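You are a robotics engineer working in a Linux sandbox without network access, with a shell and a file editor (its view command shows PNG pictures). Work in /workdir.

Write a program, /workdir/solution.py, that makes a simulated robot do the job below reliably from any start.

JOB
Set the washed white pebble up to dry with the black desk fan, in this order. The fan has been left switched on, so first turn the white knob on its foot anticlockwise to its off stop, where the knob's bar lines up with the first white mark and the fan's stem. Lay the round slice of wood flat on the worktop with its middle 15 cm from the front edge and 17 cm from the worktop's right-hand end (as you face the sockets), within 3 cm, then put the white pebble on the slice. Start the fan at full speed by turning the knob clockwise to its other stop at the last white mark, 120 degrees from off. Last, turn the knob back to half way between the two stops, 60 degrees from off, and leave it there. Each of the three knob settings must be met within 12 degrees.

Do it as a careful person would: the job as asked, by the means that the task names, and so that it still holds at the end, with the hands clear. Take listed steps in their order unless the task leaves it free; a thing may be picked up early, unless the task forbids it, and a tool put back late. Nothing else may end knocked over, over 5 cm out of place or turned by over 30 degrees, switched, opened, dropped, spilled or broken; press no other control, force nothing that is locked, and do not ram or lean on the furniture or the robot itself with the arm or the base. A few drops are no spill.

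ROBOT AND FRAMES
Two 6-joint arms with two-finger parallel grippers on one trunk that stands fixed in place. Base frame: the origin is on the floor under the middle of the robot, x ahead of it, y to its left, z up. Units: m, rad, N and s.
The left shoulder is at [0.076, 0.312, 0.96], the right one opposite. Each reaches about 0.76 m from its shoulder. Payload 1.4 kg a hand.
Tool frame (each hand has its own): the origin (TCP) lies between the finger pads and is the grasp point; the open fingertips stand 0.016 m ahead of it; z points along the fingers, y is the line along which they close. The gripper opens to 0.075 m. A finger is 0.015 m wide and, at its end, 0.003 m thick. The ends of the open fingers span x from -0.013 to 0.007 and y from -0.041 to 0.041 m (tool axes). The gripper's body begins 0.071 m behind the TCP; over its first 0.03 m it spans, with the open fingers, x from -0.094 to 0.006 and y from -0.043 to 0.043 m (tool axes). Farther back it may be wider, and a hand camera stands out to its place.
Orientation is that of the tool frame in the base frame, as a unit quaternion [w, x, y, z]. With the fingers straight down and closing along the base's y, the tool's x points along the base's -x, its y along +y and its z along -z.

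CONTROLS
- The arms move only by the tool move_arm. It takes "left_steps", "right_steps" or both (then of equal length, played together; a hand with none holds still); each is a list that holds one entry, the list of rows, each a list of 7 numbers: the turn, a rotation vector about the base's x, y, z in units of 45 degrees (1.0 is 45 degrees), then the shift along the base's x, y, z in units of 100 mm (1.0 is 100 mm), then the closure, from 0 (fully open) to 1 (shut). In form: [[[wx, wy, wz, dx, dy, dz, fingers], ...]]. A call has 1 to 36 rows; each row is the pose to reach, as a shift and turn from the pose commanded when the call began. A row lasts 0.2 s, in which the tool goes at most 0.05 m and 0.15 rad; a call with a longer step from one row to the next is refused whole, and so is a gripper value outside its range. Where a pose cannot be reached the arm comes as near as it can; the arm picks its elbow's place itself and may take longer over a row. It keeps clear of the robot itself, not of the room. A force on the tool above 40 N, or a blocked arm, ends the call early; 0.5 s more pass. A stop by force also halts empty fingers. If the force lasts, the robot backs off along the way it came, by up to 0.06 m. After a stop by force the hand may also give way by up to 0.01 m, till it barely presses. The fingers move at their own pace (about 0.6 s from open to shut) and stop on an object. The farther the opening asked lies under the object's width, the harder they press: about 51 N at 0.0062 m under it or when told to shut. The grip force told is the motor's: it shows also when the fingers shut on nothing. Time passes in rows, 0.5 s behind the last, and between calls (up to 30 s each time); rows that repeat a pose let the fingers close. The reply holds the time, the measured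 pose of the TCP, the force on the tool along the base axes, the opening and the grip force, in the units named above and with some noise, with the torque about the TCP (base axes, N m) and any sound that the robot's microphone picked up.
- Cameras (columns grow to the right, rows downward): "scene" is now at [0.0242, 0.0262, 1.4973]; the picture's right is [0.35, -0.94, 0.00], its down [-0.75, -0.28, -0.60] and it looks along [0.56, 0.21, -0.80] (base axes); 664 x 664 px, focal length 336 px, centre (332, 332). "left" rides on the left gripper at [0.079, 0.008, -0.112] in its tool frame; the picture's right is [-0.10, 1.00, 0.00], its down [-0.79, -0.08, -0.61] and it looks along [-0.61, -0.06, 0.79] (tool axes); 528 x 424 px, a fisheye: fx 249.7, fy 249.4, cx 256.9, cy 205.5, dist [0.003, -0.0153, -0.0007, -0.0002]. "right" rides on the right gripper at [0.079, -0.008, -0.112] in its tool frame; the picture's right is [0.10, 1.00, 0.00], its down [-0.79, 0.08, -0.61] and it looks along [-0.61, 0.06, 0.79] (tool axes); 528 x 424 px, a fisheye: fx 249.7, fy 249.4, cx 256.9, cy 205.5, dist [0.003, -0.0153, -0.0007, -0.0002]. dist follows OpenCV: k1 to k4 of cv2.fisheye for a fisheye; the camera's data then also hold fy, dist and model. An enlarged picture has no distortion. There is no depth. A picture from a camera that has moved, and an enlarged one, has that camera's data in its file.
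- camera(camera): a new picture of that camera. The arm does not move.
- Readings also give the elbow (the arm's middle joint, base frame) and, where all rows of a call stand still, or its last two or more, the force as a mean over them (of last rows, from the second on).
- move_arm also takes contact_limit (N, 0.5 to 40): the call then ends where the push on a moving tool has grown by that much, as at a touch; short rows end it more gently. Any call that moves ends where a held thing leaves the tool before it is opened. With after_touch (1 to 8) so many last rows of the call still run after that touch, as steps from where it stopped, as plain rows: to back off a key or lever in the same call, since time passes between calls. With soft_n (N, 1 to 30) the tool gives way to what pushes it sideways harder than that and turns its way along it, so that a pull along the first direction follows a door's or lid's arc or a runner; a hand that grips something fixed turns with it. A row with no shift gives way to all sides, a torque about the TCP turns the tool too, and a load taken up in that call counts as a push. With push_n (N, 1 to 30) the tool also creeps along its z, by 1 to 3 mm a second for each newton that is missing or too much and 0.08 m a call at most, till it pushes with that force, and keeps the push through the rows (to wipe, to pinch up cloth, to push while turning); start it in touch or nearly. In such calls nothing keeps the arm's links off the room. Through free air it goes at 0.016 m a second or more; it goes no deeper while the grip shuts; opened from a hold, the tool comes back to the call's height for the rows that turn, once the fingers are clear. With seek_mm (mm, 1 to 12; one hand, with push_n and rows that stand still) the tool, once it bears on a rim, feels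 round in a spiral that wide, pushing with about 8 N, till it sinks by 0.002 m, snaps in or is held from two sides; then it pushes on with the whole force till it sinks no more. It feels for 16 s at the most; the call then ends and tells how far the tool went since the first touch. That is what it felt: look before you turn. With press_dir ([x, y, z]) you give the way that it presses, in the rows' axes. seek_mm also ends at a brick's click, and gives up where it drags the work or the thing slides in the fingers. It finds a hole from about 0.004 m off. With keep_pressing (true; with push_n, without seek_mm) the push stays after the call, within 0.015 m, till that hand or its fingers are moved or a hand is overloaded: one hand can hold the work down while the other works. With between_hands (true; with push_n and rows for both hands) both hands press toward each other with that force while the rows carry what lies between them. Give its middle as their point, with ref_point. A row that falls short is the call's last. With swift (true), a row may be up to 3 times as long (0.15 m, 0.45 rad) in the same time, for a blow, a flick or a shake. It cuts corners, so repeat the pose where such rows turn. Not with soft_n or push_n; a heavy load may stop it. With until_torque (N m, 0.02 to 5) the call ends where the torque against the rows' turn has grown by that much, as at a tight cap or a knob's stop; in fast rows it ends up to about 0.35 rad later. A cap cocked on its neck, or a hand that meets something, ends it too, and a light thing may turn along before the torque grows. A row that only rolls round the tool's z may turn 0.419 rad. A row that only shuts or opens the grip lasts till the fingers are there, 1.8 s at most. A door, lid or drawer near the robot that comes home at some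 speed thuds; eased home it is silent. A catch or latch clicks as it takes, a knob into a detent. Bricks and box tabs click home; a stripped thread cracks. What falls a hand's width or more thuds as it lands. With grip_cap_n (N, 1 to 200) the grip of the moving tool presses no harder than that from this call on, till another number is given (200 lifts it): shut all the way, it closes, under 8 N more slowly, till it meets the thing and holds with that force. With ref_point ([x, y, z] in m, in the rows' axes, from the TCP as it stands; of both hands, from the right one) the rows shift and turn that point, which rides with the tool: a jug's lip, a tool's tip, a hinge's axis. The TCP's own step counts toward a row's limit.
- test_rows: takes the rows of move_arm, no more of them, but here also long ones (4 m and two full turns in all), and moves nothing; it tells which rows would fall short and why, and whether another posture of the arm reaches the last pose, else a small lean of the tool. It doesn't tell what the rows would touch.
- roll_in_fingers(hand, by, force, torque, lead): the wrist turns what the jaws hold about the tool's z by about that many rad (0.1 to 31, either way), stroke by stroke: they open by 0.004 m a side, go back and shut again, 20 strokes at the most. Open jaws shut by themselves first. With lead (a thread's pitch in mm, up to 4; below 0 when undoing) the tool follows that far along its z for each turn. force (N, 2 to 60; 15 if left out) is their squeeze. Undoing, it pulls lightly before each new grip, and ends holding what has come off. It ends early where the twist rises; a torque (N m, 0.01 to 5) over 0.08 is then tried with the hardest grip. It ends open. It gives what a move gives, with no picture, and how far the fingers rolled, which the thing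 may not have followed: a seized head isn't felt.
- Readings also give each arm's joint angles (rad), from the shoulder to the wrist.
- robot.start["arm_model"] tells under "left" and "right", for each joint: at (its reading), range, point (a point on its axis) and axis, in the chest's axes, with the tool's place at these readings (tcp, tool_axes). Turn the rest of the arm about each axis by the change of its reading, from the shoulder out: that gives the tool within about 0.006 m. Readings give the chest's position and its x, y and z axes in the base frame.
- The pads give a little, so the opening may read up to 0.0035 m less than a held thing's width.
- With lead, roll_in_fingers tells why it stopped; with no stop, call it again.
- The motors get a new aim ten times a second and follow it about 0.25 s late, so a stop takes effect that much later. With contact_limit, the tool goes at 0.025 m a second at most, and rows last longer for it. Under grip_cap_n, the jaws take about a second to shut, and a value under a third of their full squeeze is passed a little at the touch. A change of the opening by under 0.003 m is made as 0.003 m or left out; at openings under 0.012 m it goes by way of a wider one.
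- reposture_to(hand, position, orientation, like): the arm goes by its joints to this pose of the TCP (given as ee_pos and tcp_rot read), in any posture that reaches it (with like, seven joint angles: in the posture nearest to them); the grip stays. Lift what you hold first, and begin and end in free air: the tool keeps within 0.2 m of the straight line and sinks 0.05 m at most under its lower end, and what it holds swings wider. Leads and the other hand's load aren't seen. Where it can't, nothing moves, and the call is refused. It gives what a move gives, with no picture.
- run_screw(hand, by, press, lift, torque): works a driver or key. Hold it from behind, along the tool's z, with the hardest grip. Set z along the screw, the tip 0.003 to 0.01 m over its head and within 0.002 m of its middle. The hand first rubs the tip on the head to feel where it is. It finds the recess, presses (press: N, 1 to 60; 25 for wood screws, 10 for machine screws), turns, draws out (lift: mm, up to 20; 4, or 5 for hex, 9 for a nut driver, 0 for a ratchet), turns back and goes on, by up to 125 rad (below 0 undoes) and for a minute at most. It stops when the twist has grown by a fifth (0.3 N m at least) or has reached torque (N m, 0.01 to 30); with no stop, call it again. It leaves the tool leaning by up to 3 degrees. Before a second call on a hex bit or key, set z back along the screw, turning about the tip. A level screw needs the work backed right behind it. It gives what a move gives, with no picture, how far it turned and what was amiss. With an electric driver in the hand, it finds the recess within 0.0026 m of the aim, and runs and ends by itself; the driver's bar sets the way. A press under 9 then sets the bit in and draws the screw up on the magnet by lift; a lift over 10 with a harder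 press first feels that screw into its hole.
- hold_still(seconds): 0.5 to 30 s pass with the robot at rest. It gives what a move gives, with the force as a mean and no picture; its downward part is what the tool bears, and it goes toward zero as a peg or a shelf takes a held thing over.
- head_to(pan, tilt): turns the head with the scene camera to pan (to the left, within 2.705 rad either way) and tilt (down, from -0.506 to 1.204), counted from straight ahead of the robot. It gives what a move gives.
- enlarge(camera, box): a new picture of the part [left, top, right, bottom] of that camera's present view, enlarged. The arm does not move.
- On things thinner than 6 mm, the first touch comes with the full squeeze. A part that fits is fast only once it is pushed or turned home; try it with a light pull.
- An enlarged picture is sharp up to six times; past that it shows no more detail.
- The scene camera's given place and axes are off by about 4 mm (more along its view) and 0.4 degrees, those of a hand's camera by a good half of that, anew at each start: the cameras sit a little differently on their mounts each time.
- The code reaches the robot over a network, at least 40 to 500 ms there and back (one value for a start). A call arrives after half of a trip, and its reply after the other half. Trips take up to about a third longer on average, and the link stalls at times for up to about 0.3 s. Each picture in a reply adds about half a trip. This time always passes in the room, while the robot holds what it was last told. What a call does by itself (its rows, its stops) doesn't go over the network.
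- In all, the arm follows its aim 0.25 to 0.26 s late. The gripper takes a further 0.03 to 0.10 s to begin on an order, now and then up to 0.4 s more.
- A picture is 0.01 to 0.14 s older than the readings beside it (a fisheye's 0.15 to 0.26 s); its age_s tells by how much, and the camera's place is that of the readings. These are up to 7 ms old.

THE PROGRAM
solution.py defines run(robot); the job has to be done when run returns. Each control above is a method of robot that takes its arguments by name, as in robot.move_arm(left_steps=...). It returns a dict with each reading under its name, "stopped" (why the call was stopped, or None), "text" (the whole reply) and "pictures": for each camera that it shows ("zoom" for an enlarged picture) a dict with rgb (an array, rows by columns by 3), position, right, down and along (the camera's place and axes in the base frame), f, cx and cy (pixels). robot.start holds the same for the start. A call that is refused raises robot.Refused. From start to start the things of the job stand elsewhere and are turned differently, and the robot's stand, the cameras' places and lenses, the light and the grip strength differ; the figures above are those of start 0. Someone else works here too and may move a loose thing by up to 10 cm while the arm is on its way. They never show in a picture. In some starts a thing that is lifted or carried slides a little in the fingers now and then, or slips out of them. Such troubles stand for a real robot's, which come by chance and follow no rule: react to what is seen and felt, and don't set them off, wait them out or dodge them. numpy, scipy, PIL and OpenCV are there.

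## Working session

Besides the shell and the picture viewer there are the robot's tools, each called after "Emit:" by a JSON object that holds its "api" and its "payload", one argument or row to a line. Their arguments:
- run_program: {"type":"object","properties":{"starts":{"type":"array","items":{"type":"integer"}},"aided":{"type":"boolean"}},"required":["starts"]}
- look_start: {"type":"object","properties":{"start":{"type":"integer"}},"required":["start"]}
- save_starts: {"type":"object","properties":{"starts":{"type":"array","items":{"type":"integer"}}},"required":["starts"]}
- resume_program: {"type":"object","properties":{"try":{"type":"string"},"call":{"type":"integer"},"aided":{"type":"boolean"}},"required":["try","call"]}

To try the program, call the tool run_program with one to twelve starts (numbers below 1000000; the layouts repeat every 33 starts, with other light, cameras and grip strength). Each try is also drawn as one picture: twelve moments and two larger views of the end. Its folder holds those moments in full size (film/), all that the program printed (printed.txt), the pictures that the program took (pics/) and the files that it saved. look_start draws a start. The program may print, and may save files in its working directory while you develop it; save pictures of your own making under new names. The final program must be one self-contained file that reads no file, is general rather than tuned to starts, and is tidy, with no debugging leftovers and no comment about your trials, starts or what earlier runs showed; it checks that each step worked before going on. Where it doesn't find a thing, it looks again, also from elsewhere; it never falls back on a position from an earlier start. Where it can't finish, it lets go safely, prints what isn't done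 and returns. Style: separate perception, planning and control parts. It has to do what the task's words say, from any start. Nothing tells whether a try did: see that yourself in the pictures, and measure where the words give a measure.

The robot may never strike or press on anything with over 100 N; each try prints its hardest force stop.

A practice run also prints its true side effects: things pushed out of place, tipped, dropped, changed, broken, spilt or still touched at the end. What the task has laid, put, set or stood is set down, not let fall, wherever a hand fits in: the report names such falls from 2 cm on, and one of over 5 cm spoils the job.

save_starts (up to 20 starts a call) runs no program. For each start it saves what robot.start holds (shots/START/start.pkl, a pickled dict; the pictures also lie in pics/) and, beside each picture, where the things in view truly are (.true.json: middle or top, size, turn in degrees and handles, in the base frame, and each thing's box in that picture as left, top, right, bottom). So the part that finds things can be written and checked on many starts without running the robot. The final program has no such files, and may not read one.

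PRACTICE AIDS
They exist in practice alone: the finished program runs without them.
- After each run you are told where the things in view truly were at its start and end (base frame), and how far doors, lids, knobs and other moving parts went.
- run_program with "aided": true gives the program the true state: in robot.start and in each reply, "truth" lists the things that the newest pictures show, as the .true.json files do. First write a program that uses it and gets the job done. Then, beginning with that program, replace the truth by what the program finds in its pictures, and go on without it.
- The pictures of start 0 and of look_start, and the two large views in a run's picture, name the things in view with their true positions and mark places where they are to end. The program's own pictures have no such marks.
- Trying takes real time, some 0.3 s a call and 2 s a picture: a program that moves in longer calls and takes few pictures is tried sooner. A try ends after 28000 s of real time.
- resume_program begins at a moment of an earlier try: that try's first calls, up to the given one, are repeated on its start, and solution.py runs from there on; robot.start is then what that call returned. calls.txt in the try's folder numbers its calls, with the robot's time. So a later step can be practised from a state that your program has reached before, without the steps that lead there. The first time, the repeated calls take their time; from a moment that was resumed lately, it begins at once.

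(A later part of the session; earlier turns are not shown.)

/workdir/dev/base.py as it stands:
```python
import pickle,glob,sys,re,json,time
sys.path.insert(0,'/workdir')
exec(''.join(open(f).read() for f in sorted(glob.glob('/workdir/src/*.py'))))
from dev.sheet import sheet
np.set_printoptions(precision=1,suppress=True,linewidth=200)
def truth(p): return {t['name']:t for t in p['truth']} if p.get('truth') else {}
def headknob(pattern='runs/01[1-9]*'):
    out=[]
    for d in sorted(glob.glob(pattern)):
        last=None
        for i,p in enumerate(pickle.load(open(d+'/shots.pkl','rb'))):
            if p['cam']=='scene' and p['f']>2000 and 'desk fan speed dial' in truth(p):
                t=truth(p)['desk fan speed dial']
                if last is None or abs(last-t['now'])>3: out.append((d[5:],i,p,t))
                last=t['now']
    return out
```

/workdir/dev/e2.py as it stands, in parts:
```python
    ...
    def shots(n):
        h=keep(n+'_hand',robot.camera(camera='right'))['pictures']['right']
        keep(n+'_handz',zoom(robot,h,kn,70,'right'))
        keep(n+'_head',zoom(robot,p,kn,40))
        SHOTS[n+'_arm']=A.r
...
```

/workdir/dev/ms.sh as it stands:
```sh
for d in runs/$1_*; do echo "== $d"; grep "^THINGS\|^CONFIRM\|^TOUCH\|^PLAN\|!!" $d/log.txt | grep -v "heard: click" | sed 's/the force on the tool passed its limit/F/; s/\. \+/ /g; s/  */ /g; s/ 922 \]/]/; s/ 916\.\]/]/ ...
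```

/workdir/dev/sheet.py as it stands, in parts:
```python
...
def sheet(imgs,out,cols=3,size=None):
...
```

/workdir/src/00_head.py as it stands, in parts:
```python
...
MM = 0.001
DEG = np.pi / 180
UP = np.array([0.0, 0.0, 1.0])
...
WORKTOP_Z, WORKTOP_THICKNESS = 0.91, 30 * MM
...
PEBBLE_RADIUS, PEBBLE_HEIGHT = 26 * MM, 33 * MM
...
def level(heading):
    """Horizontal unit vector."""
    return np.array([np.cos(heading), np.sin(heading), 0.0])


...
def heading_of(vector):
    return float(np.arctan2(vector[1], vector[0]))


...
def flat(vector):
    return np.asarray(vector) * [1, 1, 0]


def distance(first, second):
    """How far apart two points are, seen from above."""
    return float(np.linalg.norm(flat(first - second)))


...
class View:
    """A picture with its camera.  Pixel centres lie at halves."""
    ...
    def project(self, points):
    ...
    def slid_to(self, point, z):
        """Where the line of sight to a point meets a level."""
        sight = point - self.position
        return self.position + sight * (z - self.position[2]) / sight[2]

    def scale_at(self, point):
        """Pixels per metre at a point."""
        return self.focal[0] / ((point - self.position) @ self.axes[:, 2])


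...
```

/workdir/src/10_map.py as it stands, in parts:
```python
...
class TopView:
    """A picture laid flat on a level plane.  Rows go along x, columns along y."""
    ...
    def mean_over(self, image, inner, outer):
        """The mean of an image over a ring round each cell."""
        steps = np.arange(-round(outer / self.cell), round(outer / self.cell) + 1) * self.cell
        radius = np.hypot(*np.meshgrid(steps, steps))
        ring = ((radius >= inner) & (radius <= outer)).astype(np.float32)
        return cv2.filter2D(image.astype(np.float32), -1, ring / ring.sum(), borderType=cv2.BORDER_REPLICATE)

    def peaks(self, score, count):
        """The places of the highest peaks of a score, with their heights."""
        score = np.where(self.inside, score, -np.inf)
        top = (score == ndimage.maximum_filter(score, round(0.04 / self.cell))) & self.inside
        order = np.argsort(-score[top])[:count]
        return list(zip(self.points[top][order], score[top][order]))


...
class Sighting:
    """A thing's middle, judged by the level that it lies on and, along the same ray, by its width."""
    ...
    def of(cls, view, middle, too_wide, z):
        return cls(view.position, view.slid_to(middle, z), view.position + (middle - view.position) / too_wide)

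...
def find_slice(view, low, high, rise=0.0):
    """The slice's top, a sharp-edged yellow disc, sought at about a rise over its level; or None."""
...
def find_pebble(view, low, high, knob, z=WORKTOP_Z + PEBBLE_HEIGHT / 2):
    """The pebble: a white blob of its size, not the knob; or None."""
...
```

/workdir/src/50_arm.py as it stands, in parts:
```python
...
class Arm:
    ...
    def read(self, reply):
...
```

```bash
cd /workdir; cat src/70_mover.py src/90_job.py; cat dev/log.py; sh dev/ms.sh 024 | tail -n +150
```

```text
class Mover:
    """Slides the slice and carries the pebble.  Each try ends with the arm parked.

    An arm may be centimetres from where it reads, so its own camera says where
    the thing is, and its fingertips feel for the worktop's level.
    """

    HOVER, SKIM, CARRY = 70 * MM, 48 * MM, 30 * MM
    UNMOVED = 40 * MM
    SHORT = 6 * MM  # the pebble's lit side makes it look farther than it is

    def __init__(self, arms, head):
        self.arms, self.head = arms, head
        self.planner = Planner([arm.chain for arm in arms], head.worktop, head.knob.foot)
        self.arm = self.doubted = None
        self.error = np.zeros(3)

    @contextmanager
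    def hand_over(self, hold, place):
        """Brings the open hand over a place, and afterwards takes it away, empty."""
        arm = self.arm = next(arm for arm in self.arms if arm.chain is hold.chain)
        self.error = np.zeros(3)
        arm.move(*self.planner.gate(hold.chain), closure=0.0)
        try:
            arm.settle(*self.pose(place, self.HOVER, hold.axes), step=0.03)
            yield arm
        finally:
            self.let_go()
            self.to_height(self.HOVER, 15 * MM)
            arm.move(*self.planner.gate(hold.chain))
            arm.park()

    def pose(self, place, height, axes):
        """The pose, in the arm's readings, with the fingertips at a height over a place."""
        position, axes = tips_at(place, height, axes)
        return position + self.error, axes

    def confirm(self, expected, sighting):
        """Learns the arm's error from a sighting; False when the thing seems to have been moved.

        The head is believed once it has found the thing in the doubted place again.
        """
        doubted, self.doubted = self.doubted, None
        seen = sighting and sighting.middle_given(expected)
        if seen is not None and distance(seen, expected) < self.UNMOVED:
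            self.error = np.clip(seen - expected, -35 * MM, 35 * MM)
        elif doubted is None or distance(doubted, expected) > 8 * MM:
            self.doubted = expected
        return self.doubted is None

    def to_height(self, height, step):
        position, axes = self.arm.aim
        return self.arm.move(flat(position) + UP * self.pose(position, height, axes)[0][2], step=step)

    def touch_down(self, height):
        """Lowers the hand till it bears lightly on something at about a height."""
        arm = self.arm
        for depth in np.arange(6, 50, 10) * MM:
            if not self.to_height(height - depth, 4 * MM) or arm.position[2] - arm.aim[0][2] > 11 * MM:
                break
        self.count_as(height)

    def count_as(self, height):
        """From now on, the hand's present level counts as this height."""
        self.error[2] = self.arm.tips()[2] - WORKTOP_Z - height

    def holding(self):
        return self.arm.closure > 0 and self.arm.gap > 12 * MM

    def let_go(self, height=0.0):
        """Sets down what is held, on something of a height."""
        if self.holding():
            self.touch_down(height)
            self.to_height(height, 6 * MM)
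            self.arm.grip(0.0)

    def advance_slice(self, wood, pebble):
        """Takes the slice on towards its place, or first the pebble out of its way."""
        spare = self.planner.spare_place(wood, pebble, self.head.goal)
        for leeway, pebble_at in ((0, pebble), (15, pebble), (15, spare), (35, pebble), (35, spare), (60, pebble)):
            draw = self.planner.draw(wood, self.head.goal, pebble_at, leeway * MM)
            if draw:
                return self.slide_slice(wood, *draw) if pebble_at is pebble else self.carry_pebble(pebble, spare)
        raise Failure("there is no way to slide the slice to its place")

    def slide_slice(self, wood, hold, end):
        """Draws the slice along, nested behind the open fingertips."""
        with self.hand_over(hold, hold.beyond(wood, -30 * MM)) as arm:
            view = arm.picture()
            sightings = (find_slice(view, wood - 0.15, wood + 0.15, rise * MM) for rise in (0, 20, -15, 35))
            if not self.confirm(wood, next(filter(None, sightings), None)):
                return
            arm.settle(*self.pose(hold.beyond(wood, Planner.NESTED + Planner.RUN_UP), self.SKIM, hold.axes))
            self.touch_down(0.0)
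            self.to_height(-13 * MM, 12 * MM)
            for _ in range(4):
                left = flat(hold.beyond(end, Planner.NESTED) + self.error - arm.tips())
                if np.linalg.norm(left) < 4 * MM or not arm.shift(left, step=12 * MM):
                    break
            arm.move(arm.position + UP * 15 * MM, step=8 * MM)

    def carry_pebble(self, pebble, to):
        """Takes the pebble up and sets it down on a point."""
        holds = self.planner.carry(pebble, to)
        if holds is None:
            raise Failure("neither hand can take the pebble there")
        first, last = holds
        with self.hand_over(first, pebble) as arm:
            sighting = find_pebble(arm.picture(), pebble - 0.13, pebble + 0.13, self.head.knob.foot, pebble[2])
            if not self.confirm(pebble, sighting):
                return
            lies_at = pebble[2] - PEBBLE_HEIGHT / 2 - WORKTOP_Z
            arm.settle(*self.pose(first.beyond(pebble, -self.SHORT), lies_at + self.SKIM, first.axes))
            self.touch_down(lies_at)
            self.to_height(lies_at + 2 * MM, 6 * MM)
            arm.grip(1.0)
            self.count_as(lies_at)
            if abs(arm.gap - 2 * PEBBLE_RADIUS) > 12 * MM:
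                arm.grip(0.0)
            elif (self.to_height(self.CARRY + 6 * MM, 10 * MM) and self.holding()
                  and arm.settle(*self.pose(last.beyond(to, -self.SHORT), self.CARRY, last.axes))):
                self.let_go(to[2] - WORKTOP_Z)


# ----------------------------------------------------------------------- job

class Job:
    """The steps in their order, each checked with the head's camera."""

    SLICE_PLACED, SLICE_NEAR_ENOUGH, PEBBLE_PLACED = 14 * MM, 23 * MM, 22 * MM
    TRIES = 3

    def __init__(self, robot):
        self.robot = robot
        self.left, self.right = Arm(robot, "left"), Arm(robot, "right")
        self.head = None
        self.steps = {"turn the fan off": self.switch_off,
                      "lay the slice in its place and the pebble on it": self.arrange,
                      "turn the fan to full speed and back to half": self.start_fan}
        self.undone = list(self.steps)

    def do(self):
        """Goes through the steps, and once more if something has been disturbed by the end."""
        self.look_round()
        for _ in range(2):
            while self.undone:
                self.insist(self.steps[self.undone[0]])
                self.undone.pop(0)
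            if self.still_holds():
                return
            self.undone = list(self.steps)
        raise Failure("the things do not stay as they were left")

    def insist(self, step):
        for _ in range(self.TRIES - 1):
            with suppress(Failure, self.robot.Refused):
                return step()
        return step()

    def look_round(self):
        self.left.park()
        self.right.park()
        self.right.sight_fingertips()
        self.head = Head(self.robot)

    def switch_off(self):
        KnobTurner(self.right, self.head).set_to(KNOB_OFF)

    def arrange(self):
        """Looks, and does whatever comes next, till the pebble lies on the slice in its place."""
        mover, near_misses = Mover([self.left, self.right], self.head), 0
        for _ in range(14):
            wood, pebble = self.head.see_things()
            miss, stacked = distance(wood, self.head.goal), distance(pebble, wood) < SLICE_RADIUS
            near_misses += miss < self.SLICE_NEAR_ENOUGH
            if miss > (self.SLICE_NEAR_ENOUGH if stacked or near_misses > 2 else self.SLICE_PLACED):
                if stacked:
                    mover.carry_pebble(pebble, mover.planner.spare_place(wood, pebble, self.head.goal))
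                else:
                    mover.advance_slice(wood, pebble)
            elif distance(pebble, wood) > self.PEBBLE_PLACED:
                mover.carry_pebble(pebble, wood)
            else:
                return
        raise Failure("the slice and the pebble do not stay where they are put")

    def start_fan(self):
        KnobTurner(self.right, self.head).set_to(KNOB_FULL, KNOB_HALF)

    def still_holds(self):
        wood, pebble = self.head.see_things()
        self.head.find_knob()
        return (distance(wood, self.head.goal) < self.SLICE_NEAR_ENOUGH + 3 * MM
                and distance(pebble, wood) < self.PEBBLE_PLACED + 5 * MM
                and abs(self.head.knob.angle + self.head.ahead - KNOB_HALF) < 9 * DEG)


def run(robot):
    job = Job(robot)
    try:
        job.do()
    except (Failure, robot.Refused) as trouble:
        print(f"Stopped, as {trouble}. Not done: {'; '.join(job.undone) or 'the last check'}.")
    else:
        print("Done: the pebble lies on the slice before the fan, which runs at half speed.")


# ---- practice-only logging
import pickle as _pk, sys
np.set_printoptions(precision=1, suppress=True, linewidth=200)
_SH = []; _F = {}; _TR = {}; _LOG = open('log.txt', 'w', buffering=1)
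def _log(*a): print(*a, file=_LOG)
class _Spy:
    def __init__(s, r): s._r = r; s.start = r.start; s.Refused = r.Refused; s._note(r.start)
    def _note(s, r):
        for k in ('left', 'right'): _F[k] = np.array(r.get(k + '_contact_force', _F.get(k)))
        for t in r.get('truth', []): _TR[t['name']] = t
    def __getattr__(s, n):
        def f(**k):
            r = getattr(s._r, n)(**k); s._note(r)
            for c, p in r['pictures'].items():
                _SH.append(dict(p, cam=k.get('camera'), truth=r.get('truth'))); _log(f'  pic {len(_SH)-1} {n} {k.get("camera")}')
            ex = [l for l in r['text'].split('\n') if l.startswith(('heard', 'stopped')) or 'out of reach' in l or 'slip' in l or 'left the' in l]
            if ex: _log('  !!', ex)
            return r
        return f
def _wrap(cls, name, after):
    old = getattr(cls, name)
    def new(s, *a, **k):
        r = old(s, *a, **k); after(s, r, *a, **k); return r
    setattr(cls, name, new)
def _dq(s):
    a, b = s.chain.nearest(*s.aim, s.joints, 0)[0], s.chain.nearest(s.position, s.axes, s.joints, 0)[0]
    return None if a is None or b is None else np.round((a - b) * 1000).astype(int)
def _dial(): return _TR.get('desk fan speed dial', {}).get('now')
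_wrap(Arm, 'play', lambda s, r, *a, **k: _log('  mv', s.side[0], s.position / MM, 'lag', (s.aim[0] - s.position) / MM, 'dq', _dq(s), 'F', _F.get(s.side), 'gap', s.gap, 'dial', _dial()))
_wrap(Arm, 'sight_fingertips', lambda s, r: _log('TIP', s.tip_error / MM))
def _kl(s, r, *a):
    t = s.arm.on_hand(TIP_CORNERS) - s.knob.foot; e, n = level(-s.knob.angle), level(90*DEG-s.knob.angle)
    _log('KNOB seen %.0f %.2f true' % (s.knob.angle / DEG, s.knob.support), _dial(), 'foot', s.knob.foot / MM, 'a', t @ e / MM, 'b', t @ n / MM, 'h %.1f' % (t[:, 2].mean() / MM))
_wrap(KnobTurner, 'look', _kl); _wrap(KnobTurner, 'approach', _kl)
_wrap(KnobTurner, 'stroke', lambda s, r, a, b: _log('STROKE from %.0f by %.0f -> true' % (a / DEG, b / DEG), _dial()))
_wrap(Head, 'see_knob', lambda s, r: _log('HEAD %.1f %.2f true' % ((r + s.ahead) / DEG, s.knob.support), _dial(), s.knob.foot / MM))
def _tp(n): return np.array(_TR[n]['centre']) / MM if n in _TR else None
_wrap(Head, 'see_things', lambda s, r: _log('THINGS', r[0] / MM, r[1] / MM, 'goal', s.goal / MM, 'true', _tp('wood plaque'), _tp('white quartz pebble')))
def _spy_fn(name):
    old = globals()[name]
    def new(*a, **k):
        r = old(*a, **k); _log('SEE', name, r and (r.by_level / MM, r.by_width / MM), 'true', _tp('wood plaque'), _tp('white quartz pebble')); return r
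    globals()[name] = new
for _n in ('find_slice', 'find_pebble'): _spy_fn(_n)
def _h(h): return '%s h%.0f p%.0f' % ('r' if h.chain.points[0][1] < 0 else 'l', h.heading / DEG, h.pitch / DEG)
_wrap(Planner, 'draw', lambda s, r, *a: r and _log('PLAN draw', _h(r[0]), 'to', r[1][:2] / MM, 'leeway', a[3] / MM))
_wrap(Planner, 'carry', lambda s, r, *a: r and sys._getframe(2).f_code.co_name == 'carry_pebble' and _log('PLAN carry', _h(r[0]), '->', _h(r[1]), a[1][:2] / MM))
_run = run
def run(robot):
    try: _run(_Spy(robot))
    finally: _pk.dump(_SH, open('shots.pkl', 'wb'))
_wrap(Mover, 'confirm', lambda s, r, *a: _log('CONFIRM', r, 'error', s.error / MM))
_wrap(Mover, 'touch_down', lambda s, r, *a: _log('TOUCH error', s.error / MM))
_wrap(KnobFinder, 'find', lambda s, r, g, reach, *a, **k: reach > 0.01 and abs(reach - 0.015) > 1e-6 and _log('FIND reach %.0f' % (reach / MM), (r.foot - g.foot) / MM, 'lean', r.lean / DEG, 'angle %.0f support %.2f' % (r.angle / DEG, r.support)))
_wrap(Arm, 'renew_aim', lambda s, r: _log('RENEW', s.side, (s.aim[0] - s.position) / MM, _dq(s)))
THINGS [451.2 -75] [452.7 -71.7 938.5] goal [444.7 -74.7] true [453 -78] [455 -76 938.]
PLAN inject goal
THINGS [451.2 -75] [452.8 -71.7 938.5] goal [414.7 -14.7] true [453 -78] [455 -76 938.]
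PLAN carry l h-43 p37 -> l h-17 p37 [534.7 155.3]
CONFIRM True error [ 7.7 -24.9 11.7]
TOUCH error [ 7.7 -24.9 13.2]
TOUCH error [ 7.7 -24.9 16.6]
THINGS [451.4 -75.2] [530.4 143.1 926.5] goal [414.7 -14.7] true [453 -78] [532 139 926.]
PLAN draw l h-60 p42 to [414.7 -14.7] leeway 0.0
CONFIRM True error [ 2 -17.4 14.6]
TOUCH error [ 2 -17.4 16 ]
THINGS [409.3 -15.3] [530.5 143.2 926.5] goal [414.7 -14.7] true [411 -17] [532 139 926.]
PLAN carry l h-18 p37 -> l h-42 p37 [409.3 -15.3]
CONFIRM True error [ 12.2 -11.2 8.5]
TOUCH error [ 12.2 -11.2 11.1]
TOUCH error [ 12.2 -11.2 16.3]
THINGS [409.8 -15.3] [414.6 -3.4 938.5] goal [414.7 -14.7] true [411 -18] [416 -7 938.]
== runs/024_start25
THINGS [373.4 80.3] [557.6 148.5 926.5] goal [442.5 -78.1] true [378 80] [561 144 926.]
PLAN draw r h108 p37 to [442.5 -78.1] leeway 0.0
CONFIRM True error [9.9 5.2 2 ]
TOUCH error [9.9 5.2 4 ]
THINGS [441 -79.2] [557.4 148.5 926.5] goal [442.5 -78.1] true [445 -81] [561 144 926.]
PLAN carry l h-17 p37 -> l h-45 p37 [441 -79.2]
CONFIRM True error [21.9 -7.6 12.1]
TOUCH error [21.9 -7.6 12.6]
TOUCH error [21.9 -7.6 25.4]
THINGS [442.3 -78.1] [444.3 -50.5 938.5] goal [442.5 -78.1] true [445 -81] [450 -55 938.]
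PLAN carry l h-42 p37 -> l h-45 p37 [442.3 -78.1]
CONFIRM False error [0 0 0.]
THINGS [442.4 -78] [444.3 -50.5 938.5] goal [442.5 -78.1] true [445 -81] [450 -55 938.]
PLAN carry l h-42 p37 -> l h-45 p37 [442.4 -78 ]
CONFIRM True error [ 14.1 -19 18.7]
TOUCH error [ 14.1 -19 12.8]
TOUCH error [ 14.1 -19 18.7]
THINGS [441.1 -79.5] [448.1 -71.7 938.5] goal [442.5 -78.1] true [445 -81] [453 -77 938.]
THINGS [441 -79.6] [448 -71.7 938.5] goal [442.5 -78.1] true [445 -81] [453 -77 938.]
PLAN inject (-0.03, 0)
PLAN carry l h-44 p37 -> l h-47 p37 [411 -79.6]
CONFIRM False error [0 0 0.]
THINGS [441.1 -79.5] [448.1 -71.6 938.5] goal [442.5 -78.1] true [445 -81] [453 -77 938.]
THINGS [441.1 -79.6] [447.9 -71.5 938.5] goal [442.5 -78.1] true [445 -81] [453 -77 938.]
PLAN inject (0.0, -0.04)
PLAN carry l h-44 p37 -> l h-48 p37 [ 441.1 -119.6]
CONFIRM True error [0 0 0.]
TOUCH error [ 0 0 12.7]
THINGS [444.8 -79.7] [464.6 -72.8 938.5] goal [442.5 -78.1] true [445 -81] [469 -78 938.]
THINGS [444.1 -79.6] [464.6 -72.8 938.5] goal [442.5 -78.1] true [445 -81] [469 -78 938.]
PLAN inject (0.04, 0.03)
PLAN carry l h-43 p37 -> l h-40 p37 [484.1 -49.6]
CONFIRM False error [0 0 0.]
THINGS [444.7 -79.7] [464.5 -72.9 938.5] goal [442.5 -78.1] true [445 -81] [469 -78 938.]
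PLAN inject goal
THINGS [444.7 -79.8] [464.7 -72.8 938.5] goal [412.5 -18.1] true [445 -81] [469 -78 938.]
PLAN carry l h-43 p37 -> l h-17 p37 [532.5 151.9]
CONFIRM False error [0 0 0.]
THINGS [444 -79.7] [464.8 -72.9 938.5] goal [412.5 -18.1] true [445 -81] [469 -78 938.]
PLAN carry l h-43 p37 -> l h-17 p37 [532.5 151.9]
CONFIRM True error [0 0 0.]
TOUCH error [ 0 0 12.8]
THINGS [441.4 -79.6] [481.7 -72.6 938.5] goal [412.5 -18.1] true [445 -81] [487 -78 938.]
PLAN carry l h-41 p37 -> l h-17 p37 [532.5 151.9]
CONFIRM False error [0 0 0.]
THINGS [441.4 -79.5] [481.7 -72.6 938.5] goal [412.5 -18.1] true [445 -81] [487 -78 938.]
PLAN carry l h-41 p37 -> l h-17 p37 [532.5 151.9]
CONFIRM True error [0 0 0.]
TOUCH error [ 0 0 12.4]
THINGS [439.8 -79.7] [505.8 -73.8 926.5] goal [412.5 -18.1] true [445 -81] [506 -78 933.]
PLAN draw l h-96 p46 to [412.5 -18.1] leeway 0.0
CONFIRM True error [ 12.2 -35 3.7]
TOUCH error [ 12.2 -35 16.1]
THINGS [416.5 -31.4] [497.9 -56.1 926.5] goal [412.5 -18.1] true [421 -33] [503 -61 926.]
PLAN carry l h-39 p37 -> l h-43 p37 [416.5 -31.4]
CONFIRM True error [ 17.2 -20.2 18.4]
TOUCH error [ 17.2 -20.2 16.2]
TOUCH error [ 17.2 -20.2 21.3]
THINGS [416.4 -31.5] [419.8 -24.2 938.5] goal [412.5 -18.1] true [421 -33] [425 -29 938.]
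```

```bash
cd /workdir; cat dev/peb.py; cat dev/show.py; grep -n -B3 "CONFIRM False\|error \[0 0 0" runs/024_start25/log.txt | grep -v " mv " | head -60; grep -n -B3 "CONFIRM False\|error \[0 0 0" runs/024_start23/log.txt | grep -v " mv " | head -40
```

```text
import re,glob,sys,numpy as np
np.set_printoptions(precision=0,suppress=True)
num=lambda s:np.array([float(x) for x in re.findall(r'-?\d+\.?\d*',s)])
for d in sorted(sum((glob.glob('runs/%s_*'%a) for a in sys.argv[1:]),[])):
    L=open(d+'/log.txt').read()
    for m in re.finditer(r'THINGS (.*)\nPLAN carry (\w) h(-?\d+) p(\d+).*\n((?:(?!THINGS).*\n)*?)THINGS (.*)\n',L):
        t=num(m[1]); head,true=t[3:6],t[-3:]; h=np.radians(int(m[3])); R=np.array([[np.cos(h),np.sin(h)],[-np.sin(h),np.cos(h)]]); b=m[5]
        see=re.search(r'SEE find_pebble (.*) true',b); s=num(see[1]); c=re.search(r'CONFIRM (\w+) error (.*)',b)
        gaps=[float(g) for g in re.findall(r'gap (\S+)',b) if 0.005<float(g)<0.07]
        print(d[5:].ljust(14),m[2],m[4],'head',R@(head-true)[:2],'lev/wid',len(s) and np.array([(R@(s[k:k+2]-true[:2]))[0] for k in (0,3)]),'used',R@((head+num(c[2]))-true)[:2],'z',[round(num(z)[2]) for z in re.findall(r'TOUCH error (.*)',b)],'gap',gaps[:1],gaps[-1:],'LOST'*('left the tool' in b),'F'*('passed its' in b),'end',R@(num(m[6])[-3:]-num(m[6])[-6:-3])[:2])
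import sys,pickle
sys.path.insert(0,'/workdir')
from dev.sheet import sheet
S=pickle.load(open(sys.argv[1]+'/shots.pkl','rb'))
ids=[int(a) for a in sys.argv[2:]]
sheet([(i,S[i]['rgb']) for i in ids],'view/a.jpg',cols=min(3,len(ids)),size=480 if len(ids)>2 else 664)
63-  pic 8 camera left
64-SEE find_pebble None true [445. -81. 916.] [450. -55. 938.]
65:CONFIRM False error [0. 0. 0.]
--
111-  pic 13 camera left
112-SEE find_pebble None true [445. -81. 916.] [453. -77. 938.]
113:CONFIRM False error [0. 0. 0.]
--
153-  pic 19 camera left
154-SEE find_pebble None true [445. -81. 916.] [469. -78. 938.]
155:CONFIRM False error [0. 0. 0.]
--
171-  pic 22 camera left
172-SEE find_pebble None true [445. -81. 916.] [469. -78. 938.]
173:CONFIRM False error [0. 0. 0.]
--
203-  pic 26 camera left
204-SEE find_pebble None true [445. -81. 916.] [487. -78. 938.]
205:CONFIRM False error [0. 0. 0.]
282-  pic 26 camera left
283-SEE find_pebble None true [ 502. -132.  916.] [ 504. -130.  938.]
284:CONFIRM False error [0. 0. 0.]
--
314-  pic 30 camera left
315-SEE find_pebble None true [ 502. -133.  916.] [ 521. -139.  938.]
316:CONFIRM False error [0. 0. 0.]
--
347-  pic 34 camera left
348-SEE find_pebble None true [ 492. -164.  916.] [ 535. -152.  938.]
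349:CONFIRM False error [0. 0. 0.]
```

```bash
cd /workdir; python dev/show.py runs/024_start25 8 13 19 22 26 10; cp view/a.jpg view/b.jpg; python dev/show.py runs/024_start23 26 30 34
```

```text
(no output)
```

View /workdir/view/b.jpg

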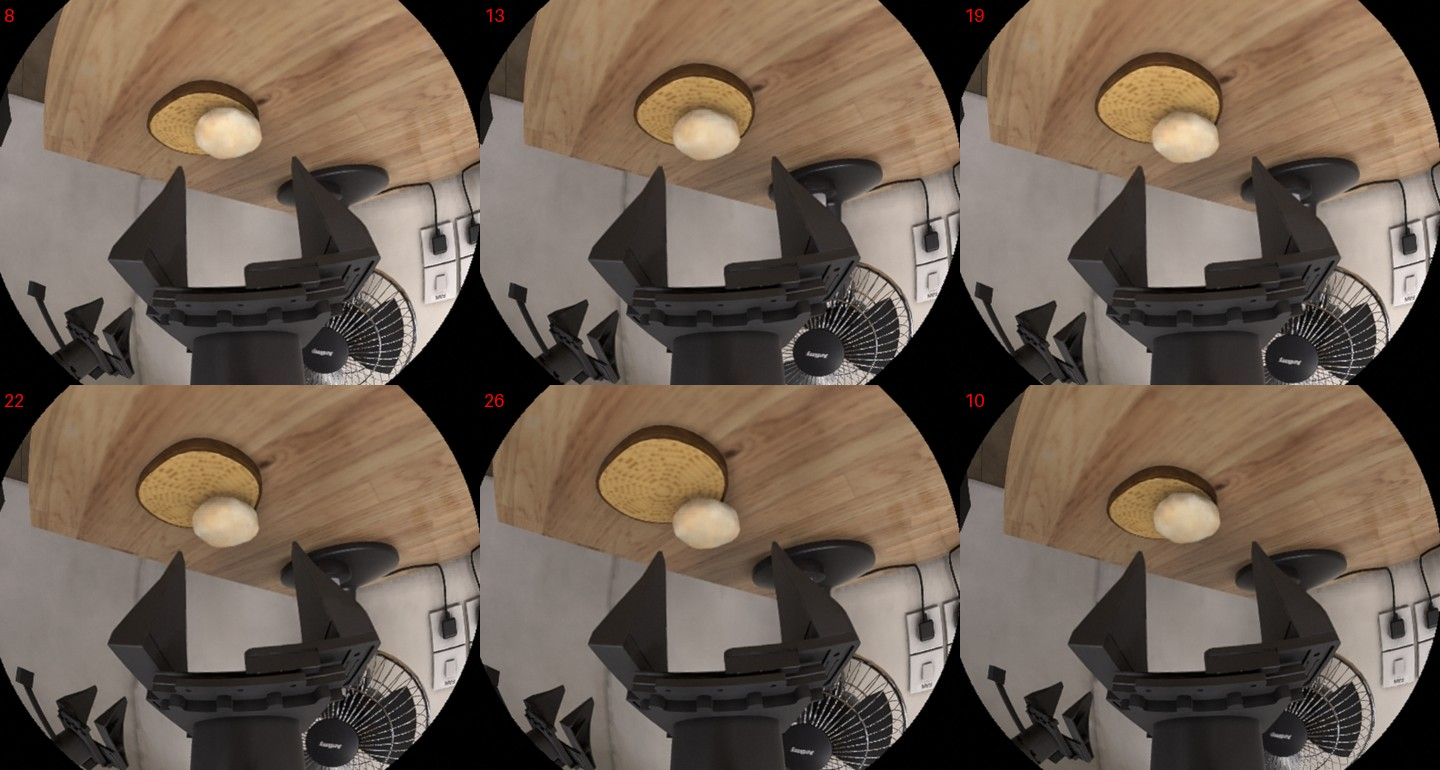

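View /workdir/view/a.jpg

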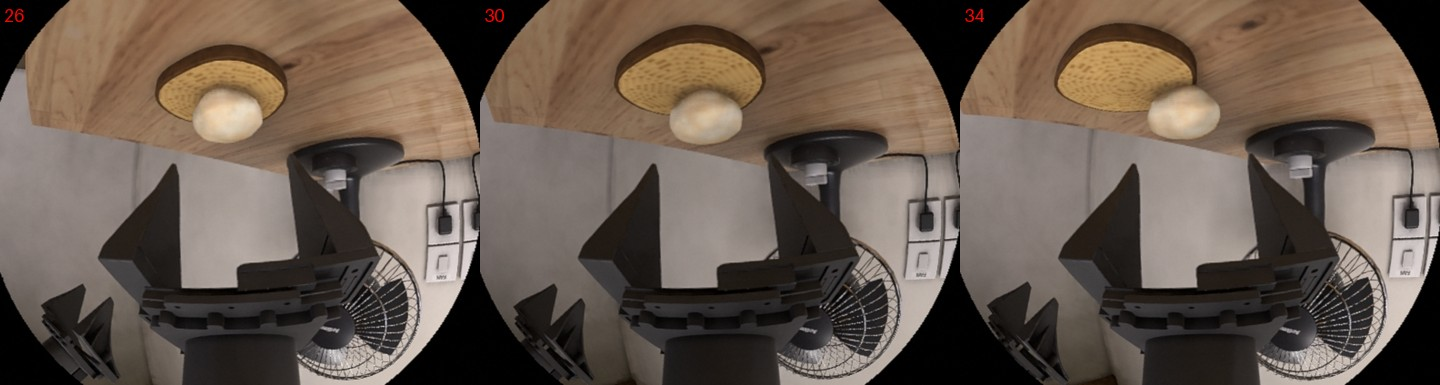

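```bash
cd /workdir; cat dev/sheet.py; cat dev/t10.py | head -40; cat > dev/t11.py <<'EOF'
import sys,pickle,glob,re
sys.path.insert(0,'/workdir')
src=''.join(open(f).read() for f in sorted(glob.glob('/workdir/src/*.py')))
exec(src)
from dev.sheet import sheet
np.set_printoptions(precision=1,suppress=True)
out=[]
for run,ids in (('024_start25',(8,13,19,22,26,10)),('024_start23',(26,30,34))):
    S=pickle.load(open(f'runs/{run}/shots.pkl','rb'))
    for i in ids:
        v=View(S[i]); T={t['name']:t for t in S[i]['truth']}
        p=np.array(T['white quartz pebble']['centre'])
        top = TopView(v, p[2], p-0.13, p+0.13, 1.5 * MM)
        blue = np.maximum(top.colour[..., 2], np.median(top.colour[top.inside][:, 2]))
        disc = cv2.getStructuringElement(cv2.MORPH_ELLIPSE, (55, 55))
        white = cv2.morphologyEx(blue, cv2.MORPH_TOPHAT, disc)
        score = top.mean_over(white, 0, 20 * MM) - top.mean_over(white, 38 * MM, 46 * MM)
        for centre, height in top.peaks(score, 2):
            labels, _ = ndimage.label(ndimage.binary_opening(white > 0.5 * height, iterations=3))
            label = labels.flat[np.linalg.norm(top.points - centre, axis=-1).argmin()]
            blob = top.points[labels == label]
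            radius = np.sqrt(len(blob) / np.pi) * top.cell
            print(run,i,(centre-p)/MM,'h %.2f r %.2f'%(height,radius/PEBBLE_RADIUS), 'elev %.0f'%(np.degrees(np.arctan2(v.position[2]-p[2],distance(v.position,p)))))
        out.append((i,np.clip(np.exp(top.colour)-8,0,255).astype(np.uint8)))
        out.append((i,np.dstack([np.clip(white*300,0,255).astype(np.uint8)]*3)))
sheet(out,'view/a.jpg',cols=6,size=240)
EOF
python dev/t11.py
```

```text
import sys,pickle
from PIL import Image,ImageDraw
def sheet(imgs,out,cols=3,size=None):
    w=size or max(i.shape[1] for _,i in imgs); h=max(int(i.shape[0]*w/i.shape[1]) if size else i.shape[0] for _,i in imgs)
    rows=(len(imgs)+cols-1)//cols
    im=Image.new('RGB',(cols*w,rows*h))
    for j,(n,i) in enumerate(imgs):
        a=Image.fromarray(i)
        if size: a=a.resize((w,int(i.shape[0]*w/i.shape[1])),Image.LANCZOS)
        ImageDraw.Draw(a).text((4,4),str(n),fill=(255,0,0),font_size=18)
        im.paste(a,(w*(j%cols),h*(j//cols)))
    im.save(out,quality=90)
if __name__=='__main__':
    S=pickle.load(open(sys.argv[1]+'/shots.pkl','rb'))
    names=sys.argv[2:] or list(S)
    sheet([(n,list(S[n]['pictures'].values())[0]['rgb']) for n in names],'view/a.jpg',cols=3,size=560)
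exec(open('dev/base.py').read())
import os
if not os.path.exists('dev/slices.pkl') or len(sys.argv)>1:
    out=[]
    for d in sorted(glob.glob('runs/019*')+glob.glob('runs/0[2-9]*')):
        if not os.path.exists(d+'/shots.pkl'): continue
        S=pickle.load(open(d+'/shots.pkl','rb')); L=open(d+'/log.txt').read(); seen=set()
        for m in re.finditer(r'pic (\d+) (\w+) (\w+)\nSEE find_slice',L):
            p=S[int(m[1])]; T=truth(p)
            if 'wood plaque' not in T: continue
            c=np.array(T['wood plaque']['centre'])+UP*.006; key=(m[3],*c.round(2),T.get('white quartz pebble',{'centre':[0,0,0]})['centre'][2]>.93)
            if key in seen: continue
            seen.add(key); out.append((d[5:]+':'+m[1],m[3],{k:v for k,v in p.items() if k!='truth'},c))
    for i in range(33):
        s=pickle.load(open(f'shots/{i}/start.pkl','rb')); T={t['name']:t for t in json.load(open(f'shots/{i}/pics/000_scene.true.json'))['things']}
        out.append((f'raw{i}','scene',s['pictures']['scene'],np.array(T['wood plaque']['centre'])+UP*.006))
    pickle.dump(out,open('dev/slices.pkl','wb'))
E=[]
for n,cam,p,c in pickle.load(open('dev/slices.pkl','rb')):
    v=View(p); ax=level(heading_of(c-v.position)); R=np.array([ax,np.cross(UP,ax),UP])
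    r=next(filter(None,(find_slice(v,c-.14,c+.14,k*MM) for k in (0,20,-15,35))),None) if cam!='scene' else find_slice(v,c-.25,c+.25)
    if cam=='scene' and r: E.append(R@(r.by_level-c)/MM)
    elif cam=='scene' or not r or len(sys.argv)>2: print(n,cam,r and ('level',np.round(R@(r.by_level-c)/MM).tolist()[:2],'width',np.round(R@(r.by_width-c)/MM).tolist()))
E=np.array(E); print(len(E),E.mean(0),E.std(0),np.abs(E).max(0))

bad=0
for n,cam,p,c in pickle.load(open('dev/slices.pkl','rb')):
    v=View(p)
    for d in ((.2,0,0),(.2,.2,0),(0,.22,0),(0,-.22,0),(.22,-.2,0)):
        if np.all(v.project(c+d)>20) and np.all(v.project(c+d)<v.size-20):
          for k in ((0,) if cam=='scene' else (0,20,-15,35)):
            r=find_slice(v,c+d-.14,c+d+.14,k*MM)
            if r and distance(r.by_width,c)>.05: print('false',n,cam,d,k,r.by_level)
024_start25 8 [ 27.5 -28.    0. ] h 0.51 r 1.51 elev 36
024_start25 8 [-31.   48.5   0. ] h 0.10 r 1.22 elev 36
024_start25 13 [ 29.  -32.5   0. ] h 0.51 r 1.52 elev 35
024_start25 13 [-98.5  36.5   0. ] h 0.10 r 1.44 elev 35
024_start25 19 [ 30.5 -32.5   0. ] h 0.49 r 1.53 elev 35
024_start25 19 [-112.    39.5    0. ] h 0.10 r 1.18 elev 35
024_start25 22 [ 30.5 -32.5   0. ] h 0.49 r 1.53 elev 35
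024_start25 22 [-112.    39.5    0. ] h 0.10 r 1.19 elev 35
024_start25 26 [ 30.5 -32.5   0. ] h 0.49 r 1.56 elev 35
024_start25 26 [-130.    24.5    0. ] h 0.09 r 0.75 elev 35
024_start25 10 [ 27.5 -29.5   0. ] h 0.52 r 1.50 elev 36
024_start25 10 [-31.   48.5   0. ] h 0.10 r 1.41 elev 36
024_start23 26 [ 20. -19.   0.] h 0.53 r 1.61 elev 29
024_start23 26 [-130. -124.    0.] h 0.15 r 0.95 elev 29
024_start23 30 [ 24.5 -20.5   0. ] h 0.43 r 1.83 elev 25
024_start23 30 [ 54.5 -65.5   0. ] h 0.33 r 1.86 elev 25
024_start23 34 [ 20.  -32.5   0. ] h 0.43 r 1.84 elev 25
024_start23 34 [ 62. -70.   0.] h 0.32 r 1.88 elev 25
```

View /workdir/view/a.jpg

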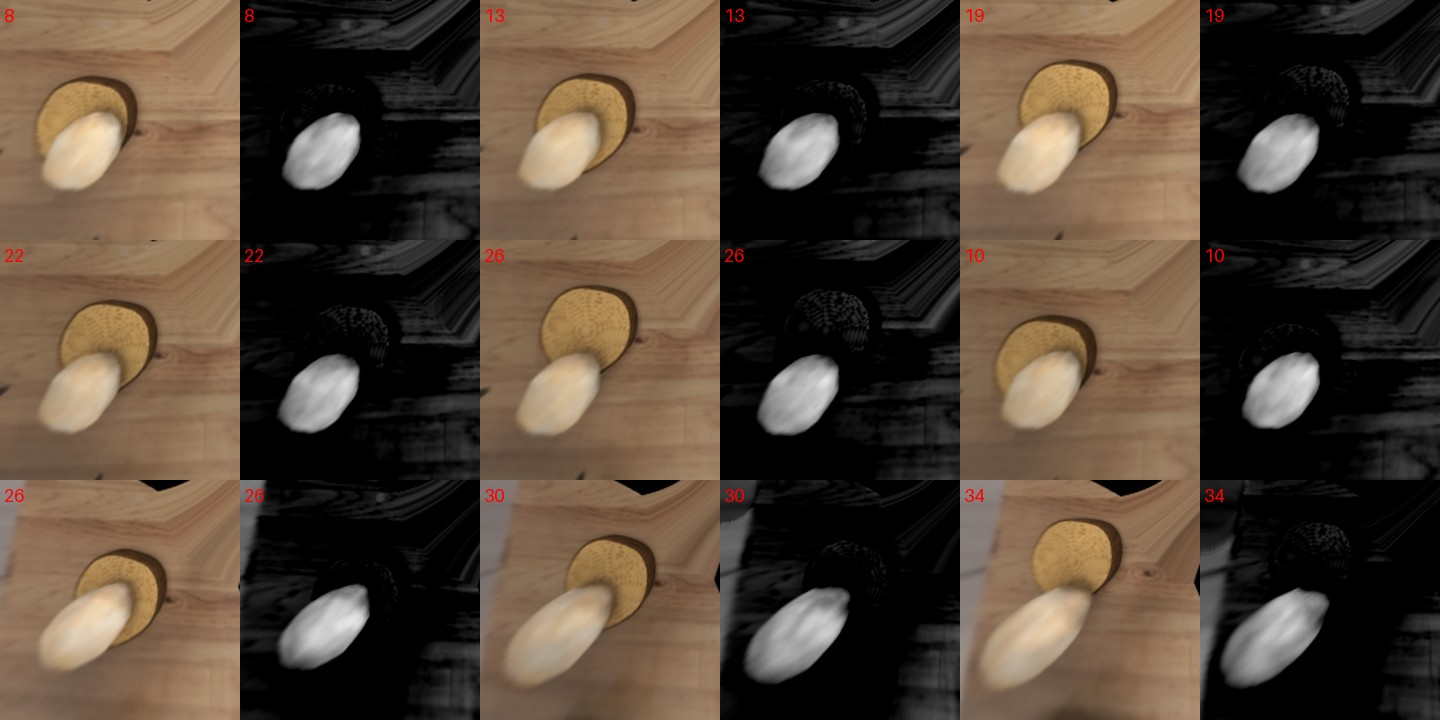

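```bash
cd /workdir; cat dev/base.py; cat > dev/t12.py <<'EOF'
exec(open('dev/base.py').read())
import os,re
if not os.path.exists('dev/pebs.pkl') or len(sys.argv)>1:
    out=[]
    for d in sorted(glob.glob('runs/019*')+glob.glob('runs/0[2-9]*')):
        if not os.path.exists(d+'/shots.pkl'): continue
        S=pickle.load(open(d+'/shots.pkl','rb')); L=open(d+'/log.txt').read(); seen=set()
        for m in re.finditer(r'pic (\d+) (\w+) (\w+)\n(SEE find_slice.*\n)?SEE find_pebble',L):
            p=S[int(m[1])]
            if not p['truth']: continue
            T=truth(p)
            if 'white quartz pebble' not in T: continue
            c=np.array(T['white quartz pebble']['centre']); key=(m[3],*c.round(2))
            if key in seen: continue
            seen.add(key); out.append((d[5:]+':'+m[1],m[3],{k:v for k,v in p.items() if k!='truth'},c))
    pickle.dump(out,open('dev/pebs.pkl','wb'))

def find2(view, low, high, knob, z=WORKTOP_Z + PEBBLE_HEIGHT / 2):
    top = TopView(view, z, low, high, 1.5 * MM)
    blue = np.maximum(top.colour[..., 2], np.median(top.colour[top.inside][:, 2]))
    disc = cv2.getStructuringElement(cv2.MORPH_ELLIPSE, (55, 55))
    white = cv2.morphologyEx(blue, cv2.MORPH_TOPHAT, disc)
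    score = top.mean_over(white, 0, 20 * MM) - top.mean_over(white, 38 * MM, 46 * MM)
    for centre, height in top.peaks(score, 4):
        labels, _ = ndimage.label(ndimage.binary_opening(white > 0.5 * height, iterations=3))
        label = labels.flat[np.linalg.norm(top.points - centre, axis=-1).argmin()]
        is_knob = np.linalg.norm(view.project(centre) - view.project(knob + UP * 12 * MM)) < 0.04 * view.scale_at(knob)
        if height < 0.18 or not label or is_knob:
            continue
        sights = top.points[labels == label] - view.position
        ranges = np.linalg.norm(sights, axis=1, keepdims=True)
        rays, weights = sights / ranges, ranges[:, 0] ** -3
        middle = view.slid_to(view.position + weights @ rays, z)
        spread = np.linalg.eigvalsh(np.cov(rays.T, aweights=weights))[1:] ** 0.5
        high_,wide = 2 * spread * np.linalg.norm(middle - view.position) / PEBBLE_RADIUS
        across = level(heading_of(middle - view.position) + 90 * DEG)
        ac = 2*np.sqrt(np.average((rays@across)**2,weights=weights))* np.linalg.norm(middle - view.position) / PEBBLE_RADIUS
        return Sighting.of(view, middle, wide, z), high_, wide, ac
E=[]
far=np.array([2.,0,.95])
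for n,cam,p,c in pickle.load(open('dev/pebs.pkl','rb')):
    v=View(p); ax=level(heading_of(c-v.position)); R=np.array([ax,np.cross(UP,ax)])
    z=0.9385 if c[2]>.935 else .9265
    a=find_pebble(v,c-.13,c+.13,far,z); b=find2(v,c-.13,c+.13,far,z)
    f=lambda r: r and np.round([(R@(r.by_level-c))[0]/MM,(R@(r.by_width-c))[0]/MM,(R@(r.by_level-c))[1]/MM]).tolist()
    if cam=='scene': E.append(f(a)+f(b[0])+list(b[1:]))
    else: print(n.ljust(18),cam.ljust(6),'el %.0f'%np.degrees(np.arctan2(v.position[2]-c[2],distance(v.position,c))),f(a),f(b[0]),'%.2f %.2f %.2f'%b[1:])
E=np.array(E); np.set_printoptions(precision=2,suppress=True); print(len(E),E.mean(0),E.std(0),E.min(0),E.max(0),sep='\n')
EOF
python dev/t12.py
```

```text
import pickle,glob,sys,re,json,time
sys.path.insert(0,'/workdir')
exec(''.join(open(f).read() for f in sorted(glob.glob('/workdir/src/*.py'))))
from dev.sheet import sheet
np.set_printoptions(precision=1,suppress=True,linewidth=200)
def truth(p): return {t['name']:t for t in p['truth']} if p.get('truth') else {}
def headknob(pattern='runs/01[1-9]*'):
    out=[]
    for d in sorted(glob.glob(pattern)):
        last=None
        for i,p in enumerate(pickle.load(open(d+'/shots.pkl','rb'))):
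            if p['cam']=='scene' and p['f']>2000 and 'desk fan speed dial' in truth(p):
                t=truth(p)['desk fan speed dial']
                if last is None or abs(last-t['now'])>3: out.append((d[5:],i,p,t))
                last=t['now']
    return out
019_start0:15      left   el 36 [9.0, 11.0, -2.0] [3.0, 8.0, -2.0] 0.76 0.97 0.96
019_start1:15      left   el 34 [-1.0, 6.0, 5.0] [-7.0, 4.0, 4.0] 0.69 0.92 0.92
019_start17:15     left   el 38 [15.0, 14.0, -3.0] [10.0, 12.0, -3.0] 0.74 0.99 0.99
020_start12:27     left   el 29 [24.0, 5.0, -3.0] [14.0, 1.0, -4.0] 0.72 1.10 1.10
020_start3:26      right  el 34 [4.0, 43.0, 4.0] [-2.0, 38.0, 4.0] 0.68 0.77 0.77
020_start5:33      left   el 37 [16.0, 7.0, 0.0] [10.0, 4.0, -0.0] 0.79 1.04 1.03
021_start10:25     left   el 39 [35.0, 14.0, -4.0] [28.0, 12.0, -3.0] 0.87 1.10 1.10
021_start19:40     left   el 40 [10.0, 6.0, -3.0] [6.0, 5.0, -3.0] 0.74 1.01 1.01
021_start6:32      left   el 34 [12.0, 11.0, -4.0] [6.0, 8.0, -4.0] 0.73 0.99 0.99
022_start11:25     left   el 30 [2.0, 3.0, 2.0] [-4.0, 2.0, 2.0] 0.64 0.96 0.96
022_start13:28     left   el 39 [3.0, 14.0, 7.0] [-1.0, 11.0, 7.0] 0.69 0.92 0.90
022_start19:26     left   el 40 [10.0, 4.0, -2.0] [6.0, 3.0, -2.0] 0.75 1.02 1.02
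022_start7:24      left   el 30 [19.0, 18.0, -2.0] [11.0, 14.0, -1.0] 0.72 0.98 0.98
022_start8:28      left   el 34 [7.0, 7.0, -1.0] [2.0, 4.0, -1.0] 0.70 0.98 0.98
022_start9:24      left   el 34 [22.0, 16.0, -1.0] [15.0, 12.0, -1.0] 0.79 1.02 1.01
022_start9:26      left   el 34 [20.0, 14.0, -0.0] [13.0, 11.0, -0.0] 0.80 1.01 1.01
023_start14:24     left   el 39 [8.0, 5.0, 1.0] [3.0, 5.0, 2.0] 0.77 0.99 0.99
023_start15:32     left   el 38 [6.0, 6.0, -0.0] [1.0, 4.0, -0.0] 0.76 0.98 0.98
023_start16:27     left   el 39 [34.0, 17.0, -8.0] [28.0, 16.0, -7.0] 0.80 1.07 1.06
023_start17:30     left   el 40 [14.0, 14.0, -4.0] [10.0, 11.0, -5.0] 0.75 0.99 0.99
023_start18:33     left   el 41 [14.0, 13.0, 2.0] [9.0, 9.0, 2.0] 0.86 1.00 0.99
023_start20:24     left   el 33 [11.0, 18.0, 2.0] [5.0, 17.0, 2.0] 0.67 0.93 0.92
023_start21:28     left   el 33 [25.0, 11.0, -6.0] [17.0, 9.0, -5.0] 0.76 1.05 1.05
023_start22:28     left   el 31 [44.0, 17.0, -4.0] [33.0, 14.0, -3.0] 0.77 1.12 1.12
024_start23:8      left   el 31 [29.0, 5.0, -1.0] [20.0, 4.0, -0.0] 0.78 1.10 1.10
024_start23:11     right  el 35 [-11.0, 25.0, -0.0] [-14.0, 25.0, -0.0] 0.58 0.76 0.76
024_start23:13     right  el 37 [-9.0, 20.0, -0.0] [-13.0, 19.0, 0.0] 0.62 0.80 0.78
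024_start23:18     right  el 38 [-1.0, 51.0, -2.0] [-4.0, 20.0, -1.0] 0.51 0.84 0.71
024_start23:21     right  el 37 [-10.0, 23.0, -2.0] [-14.0, 20.0, -1.0] 0.64 0.79 0.78
024_start23:23     right  el 36 [-13.0, 29.0, -0.0] [-16.0, 25.0, -0.0] 0.62 0.74 0.74
024_start23:26     left   el 29 None [32.0, 10.0, -3.0] 0.83 1.14 1.14
024_start23:30     left   el 25 None [39.0, 4.0, -4.0] 0.81 1.23 1.23
024_start23:34     left   el 25 None [44.0, 8.0, -5.0] 0.80 1.23 1.22
024_start23:44     right  el 39 [-9.0, 19.0, -0.0] [-12.0, 16.0, -0.0] 0.64 0.82 0.80
024_start24:12     left   el 39 [27.0, 14.0, -4.0] [20.0, 10.0, -4.0] 0.83 1.07 1.07
024_start24:15     left   el 36 [30.0, 13.0, -11.0] [22.0, 8.0, -11.0] 0.83 1.09 1.09
024_start24:17     left   el 36 [35.0, 16.0, -13.0] [27.0, 11.0, -12.0] 0.84 1.11 1.11
024_start24:20     left   el 36 [36.0, 15.0, -12.0] [28.0, 10.0, -11.0] 0.83 1.12 1.12
024_start24:22     left   el 36 [38.0, 17.0, -13.0] [30.0, 12.0, -12.0] 0.83 1.12 1.12
024_start24:27     left   el 35 [37.0, 15.0, -9.0] [28.0, 9.0, -8.0] 0.83 1.12 1.12
024_start24:30     left   el 36 [40.0, 18.0, -11.0] [31.0, 13.0, -10.0] 0.85 1.12 1.12
024_start24:34     left   el 39 [25.0, 12.0, -2.0] [19.0, 9.0, -2.0] 0.83 1.07 1.07
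024_start25:6      left   el 39 [37.0, 18.0, 4.0] [31.0, 18.0, 4.0] 0.80 1.09 1.08
024_start25:8      left   el 36 None [43.0, 15.0, -4.0] 0.86 1.18 1.17
024_start25:13     left   el 35 None [44.0, 15.0, -4.0] 0.86 1.18 1.18
024_start25:19     left   el 35 None [47.0, 14.0, -4.0] 0.83 1.21 1.21
024_start25:26     left   el 35 None [48.0, 13.0, -4.0] 0.84 1.22 1.22
024_start25:32     left   el 39 [50.0, 19.0, -4.0] [43.0, 16.0, -4.0] 0.82 1.17 1.17
78
[-0.91 60.73  2.69 -1.64 46.51  2.68  0.79  0.91  0.89]
[ 4.41 34.3   3.5   4.39 24.5   3.48  0.04  0.03  0.05]
[ -9.    11.    -9.   -10.     9.    -9.     0.64   0.84   0.76]
[ 12.   156.    12.    11.   109.    12.     0.85   0.98   0.98]
```

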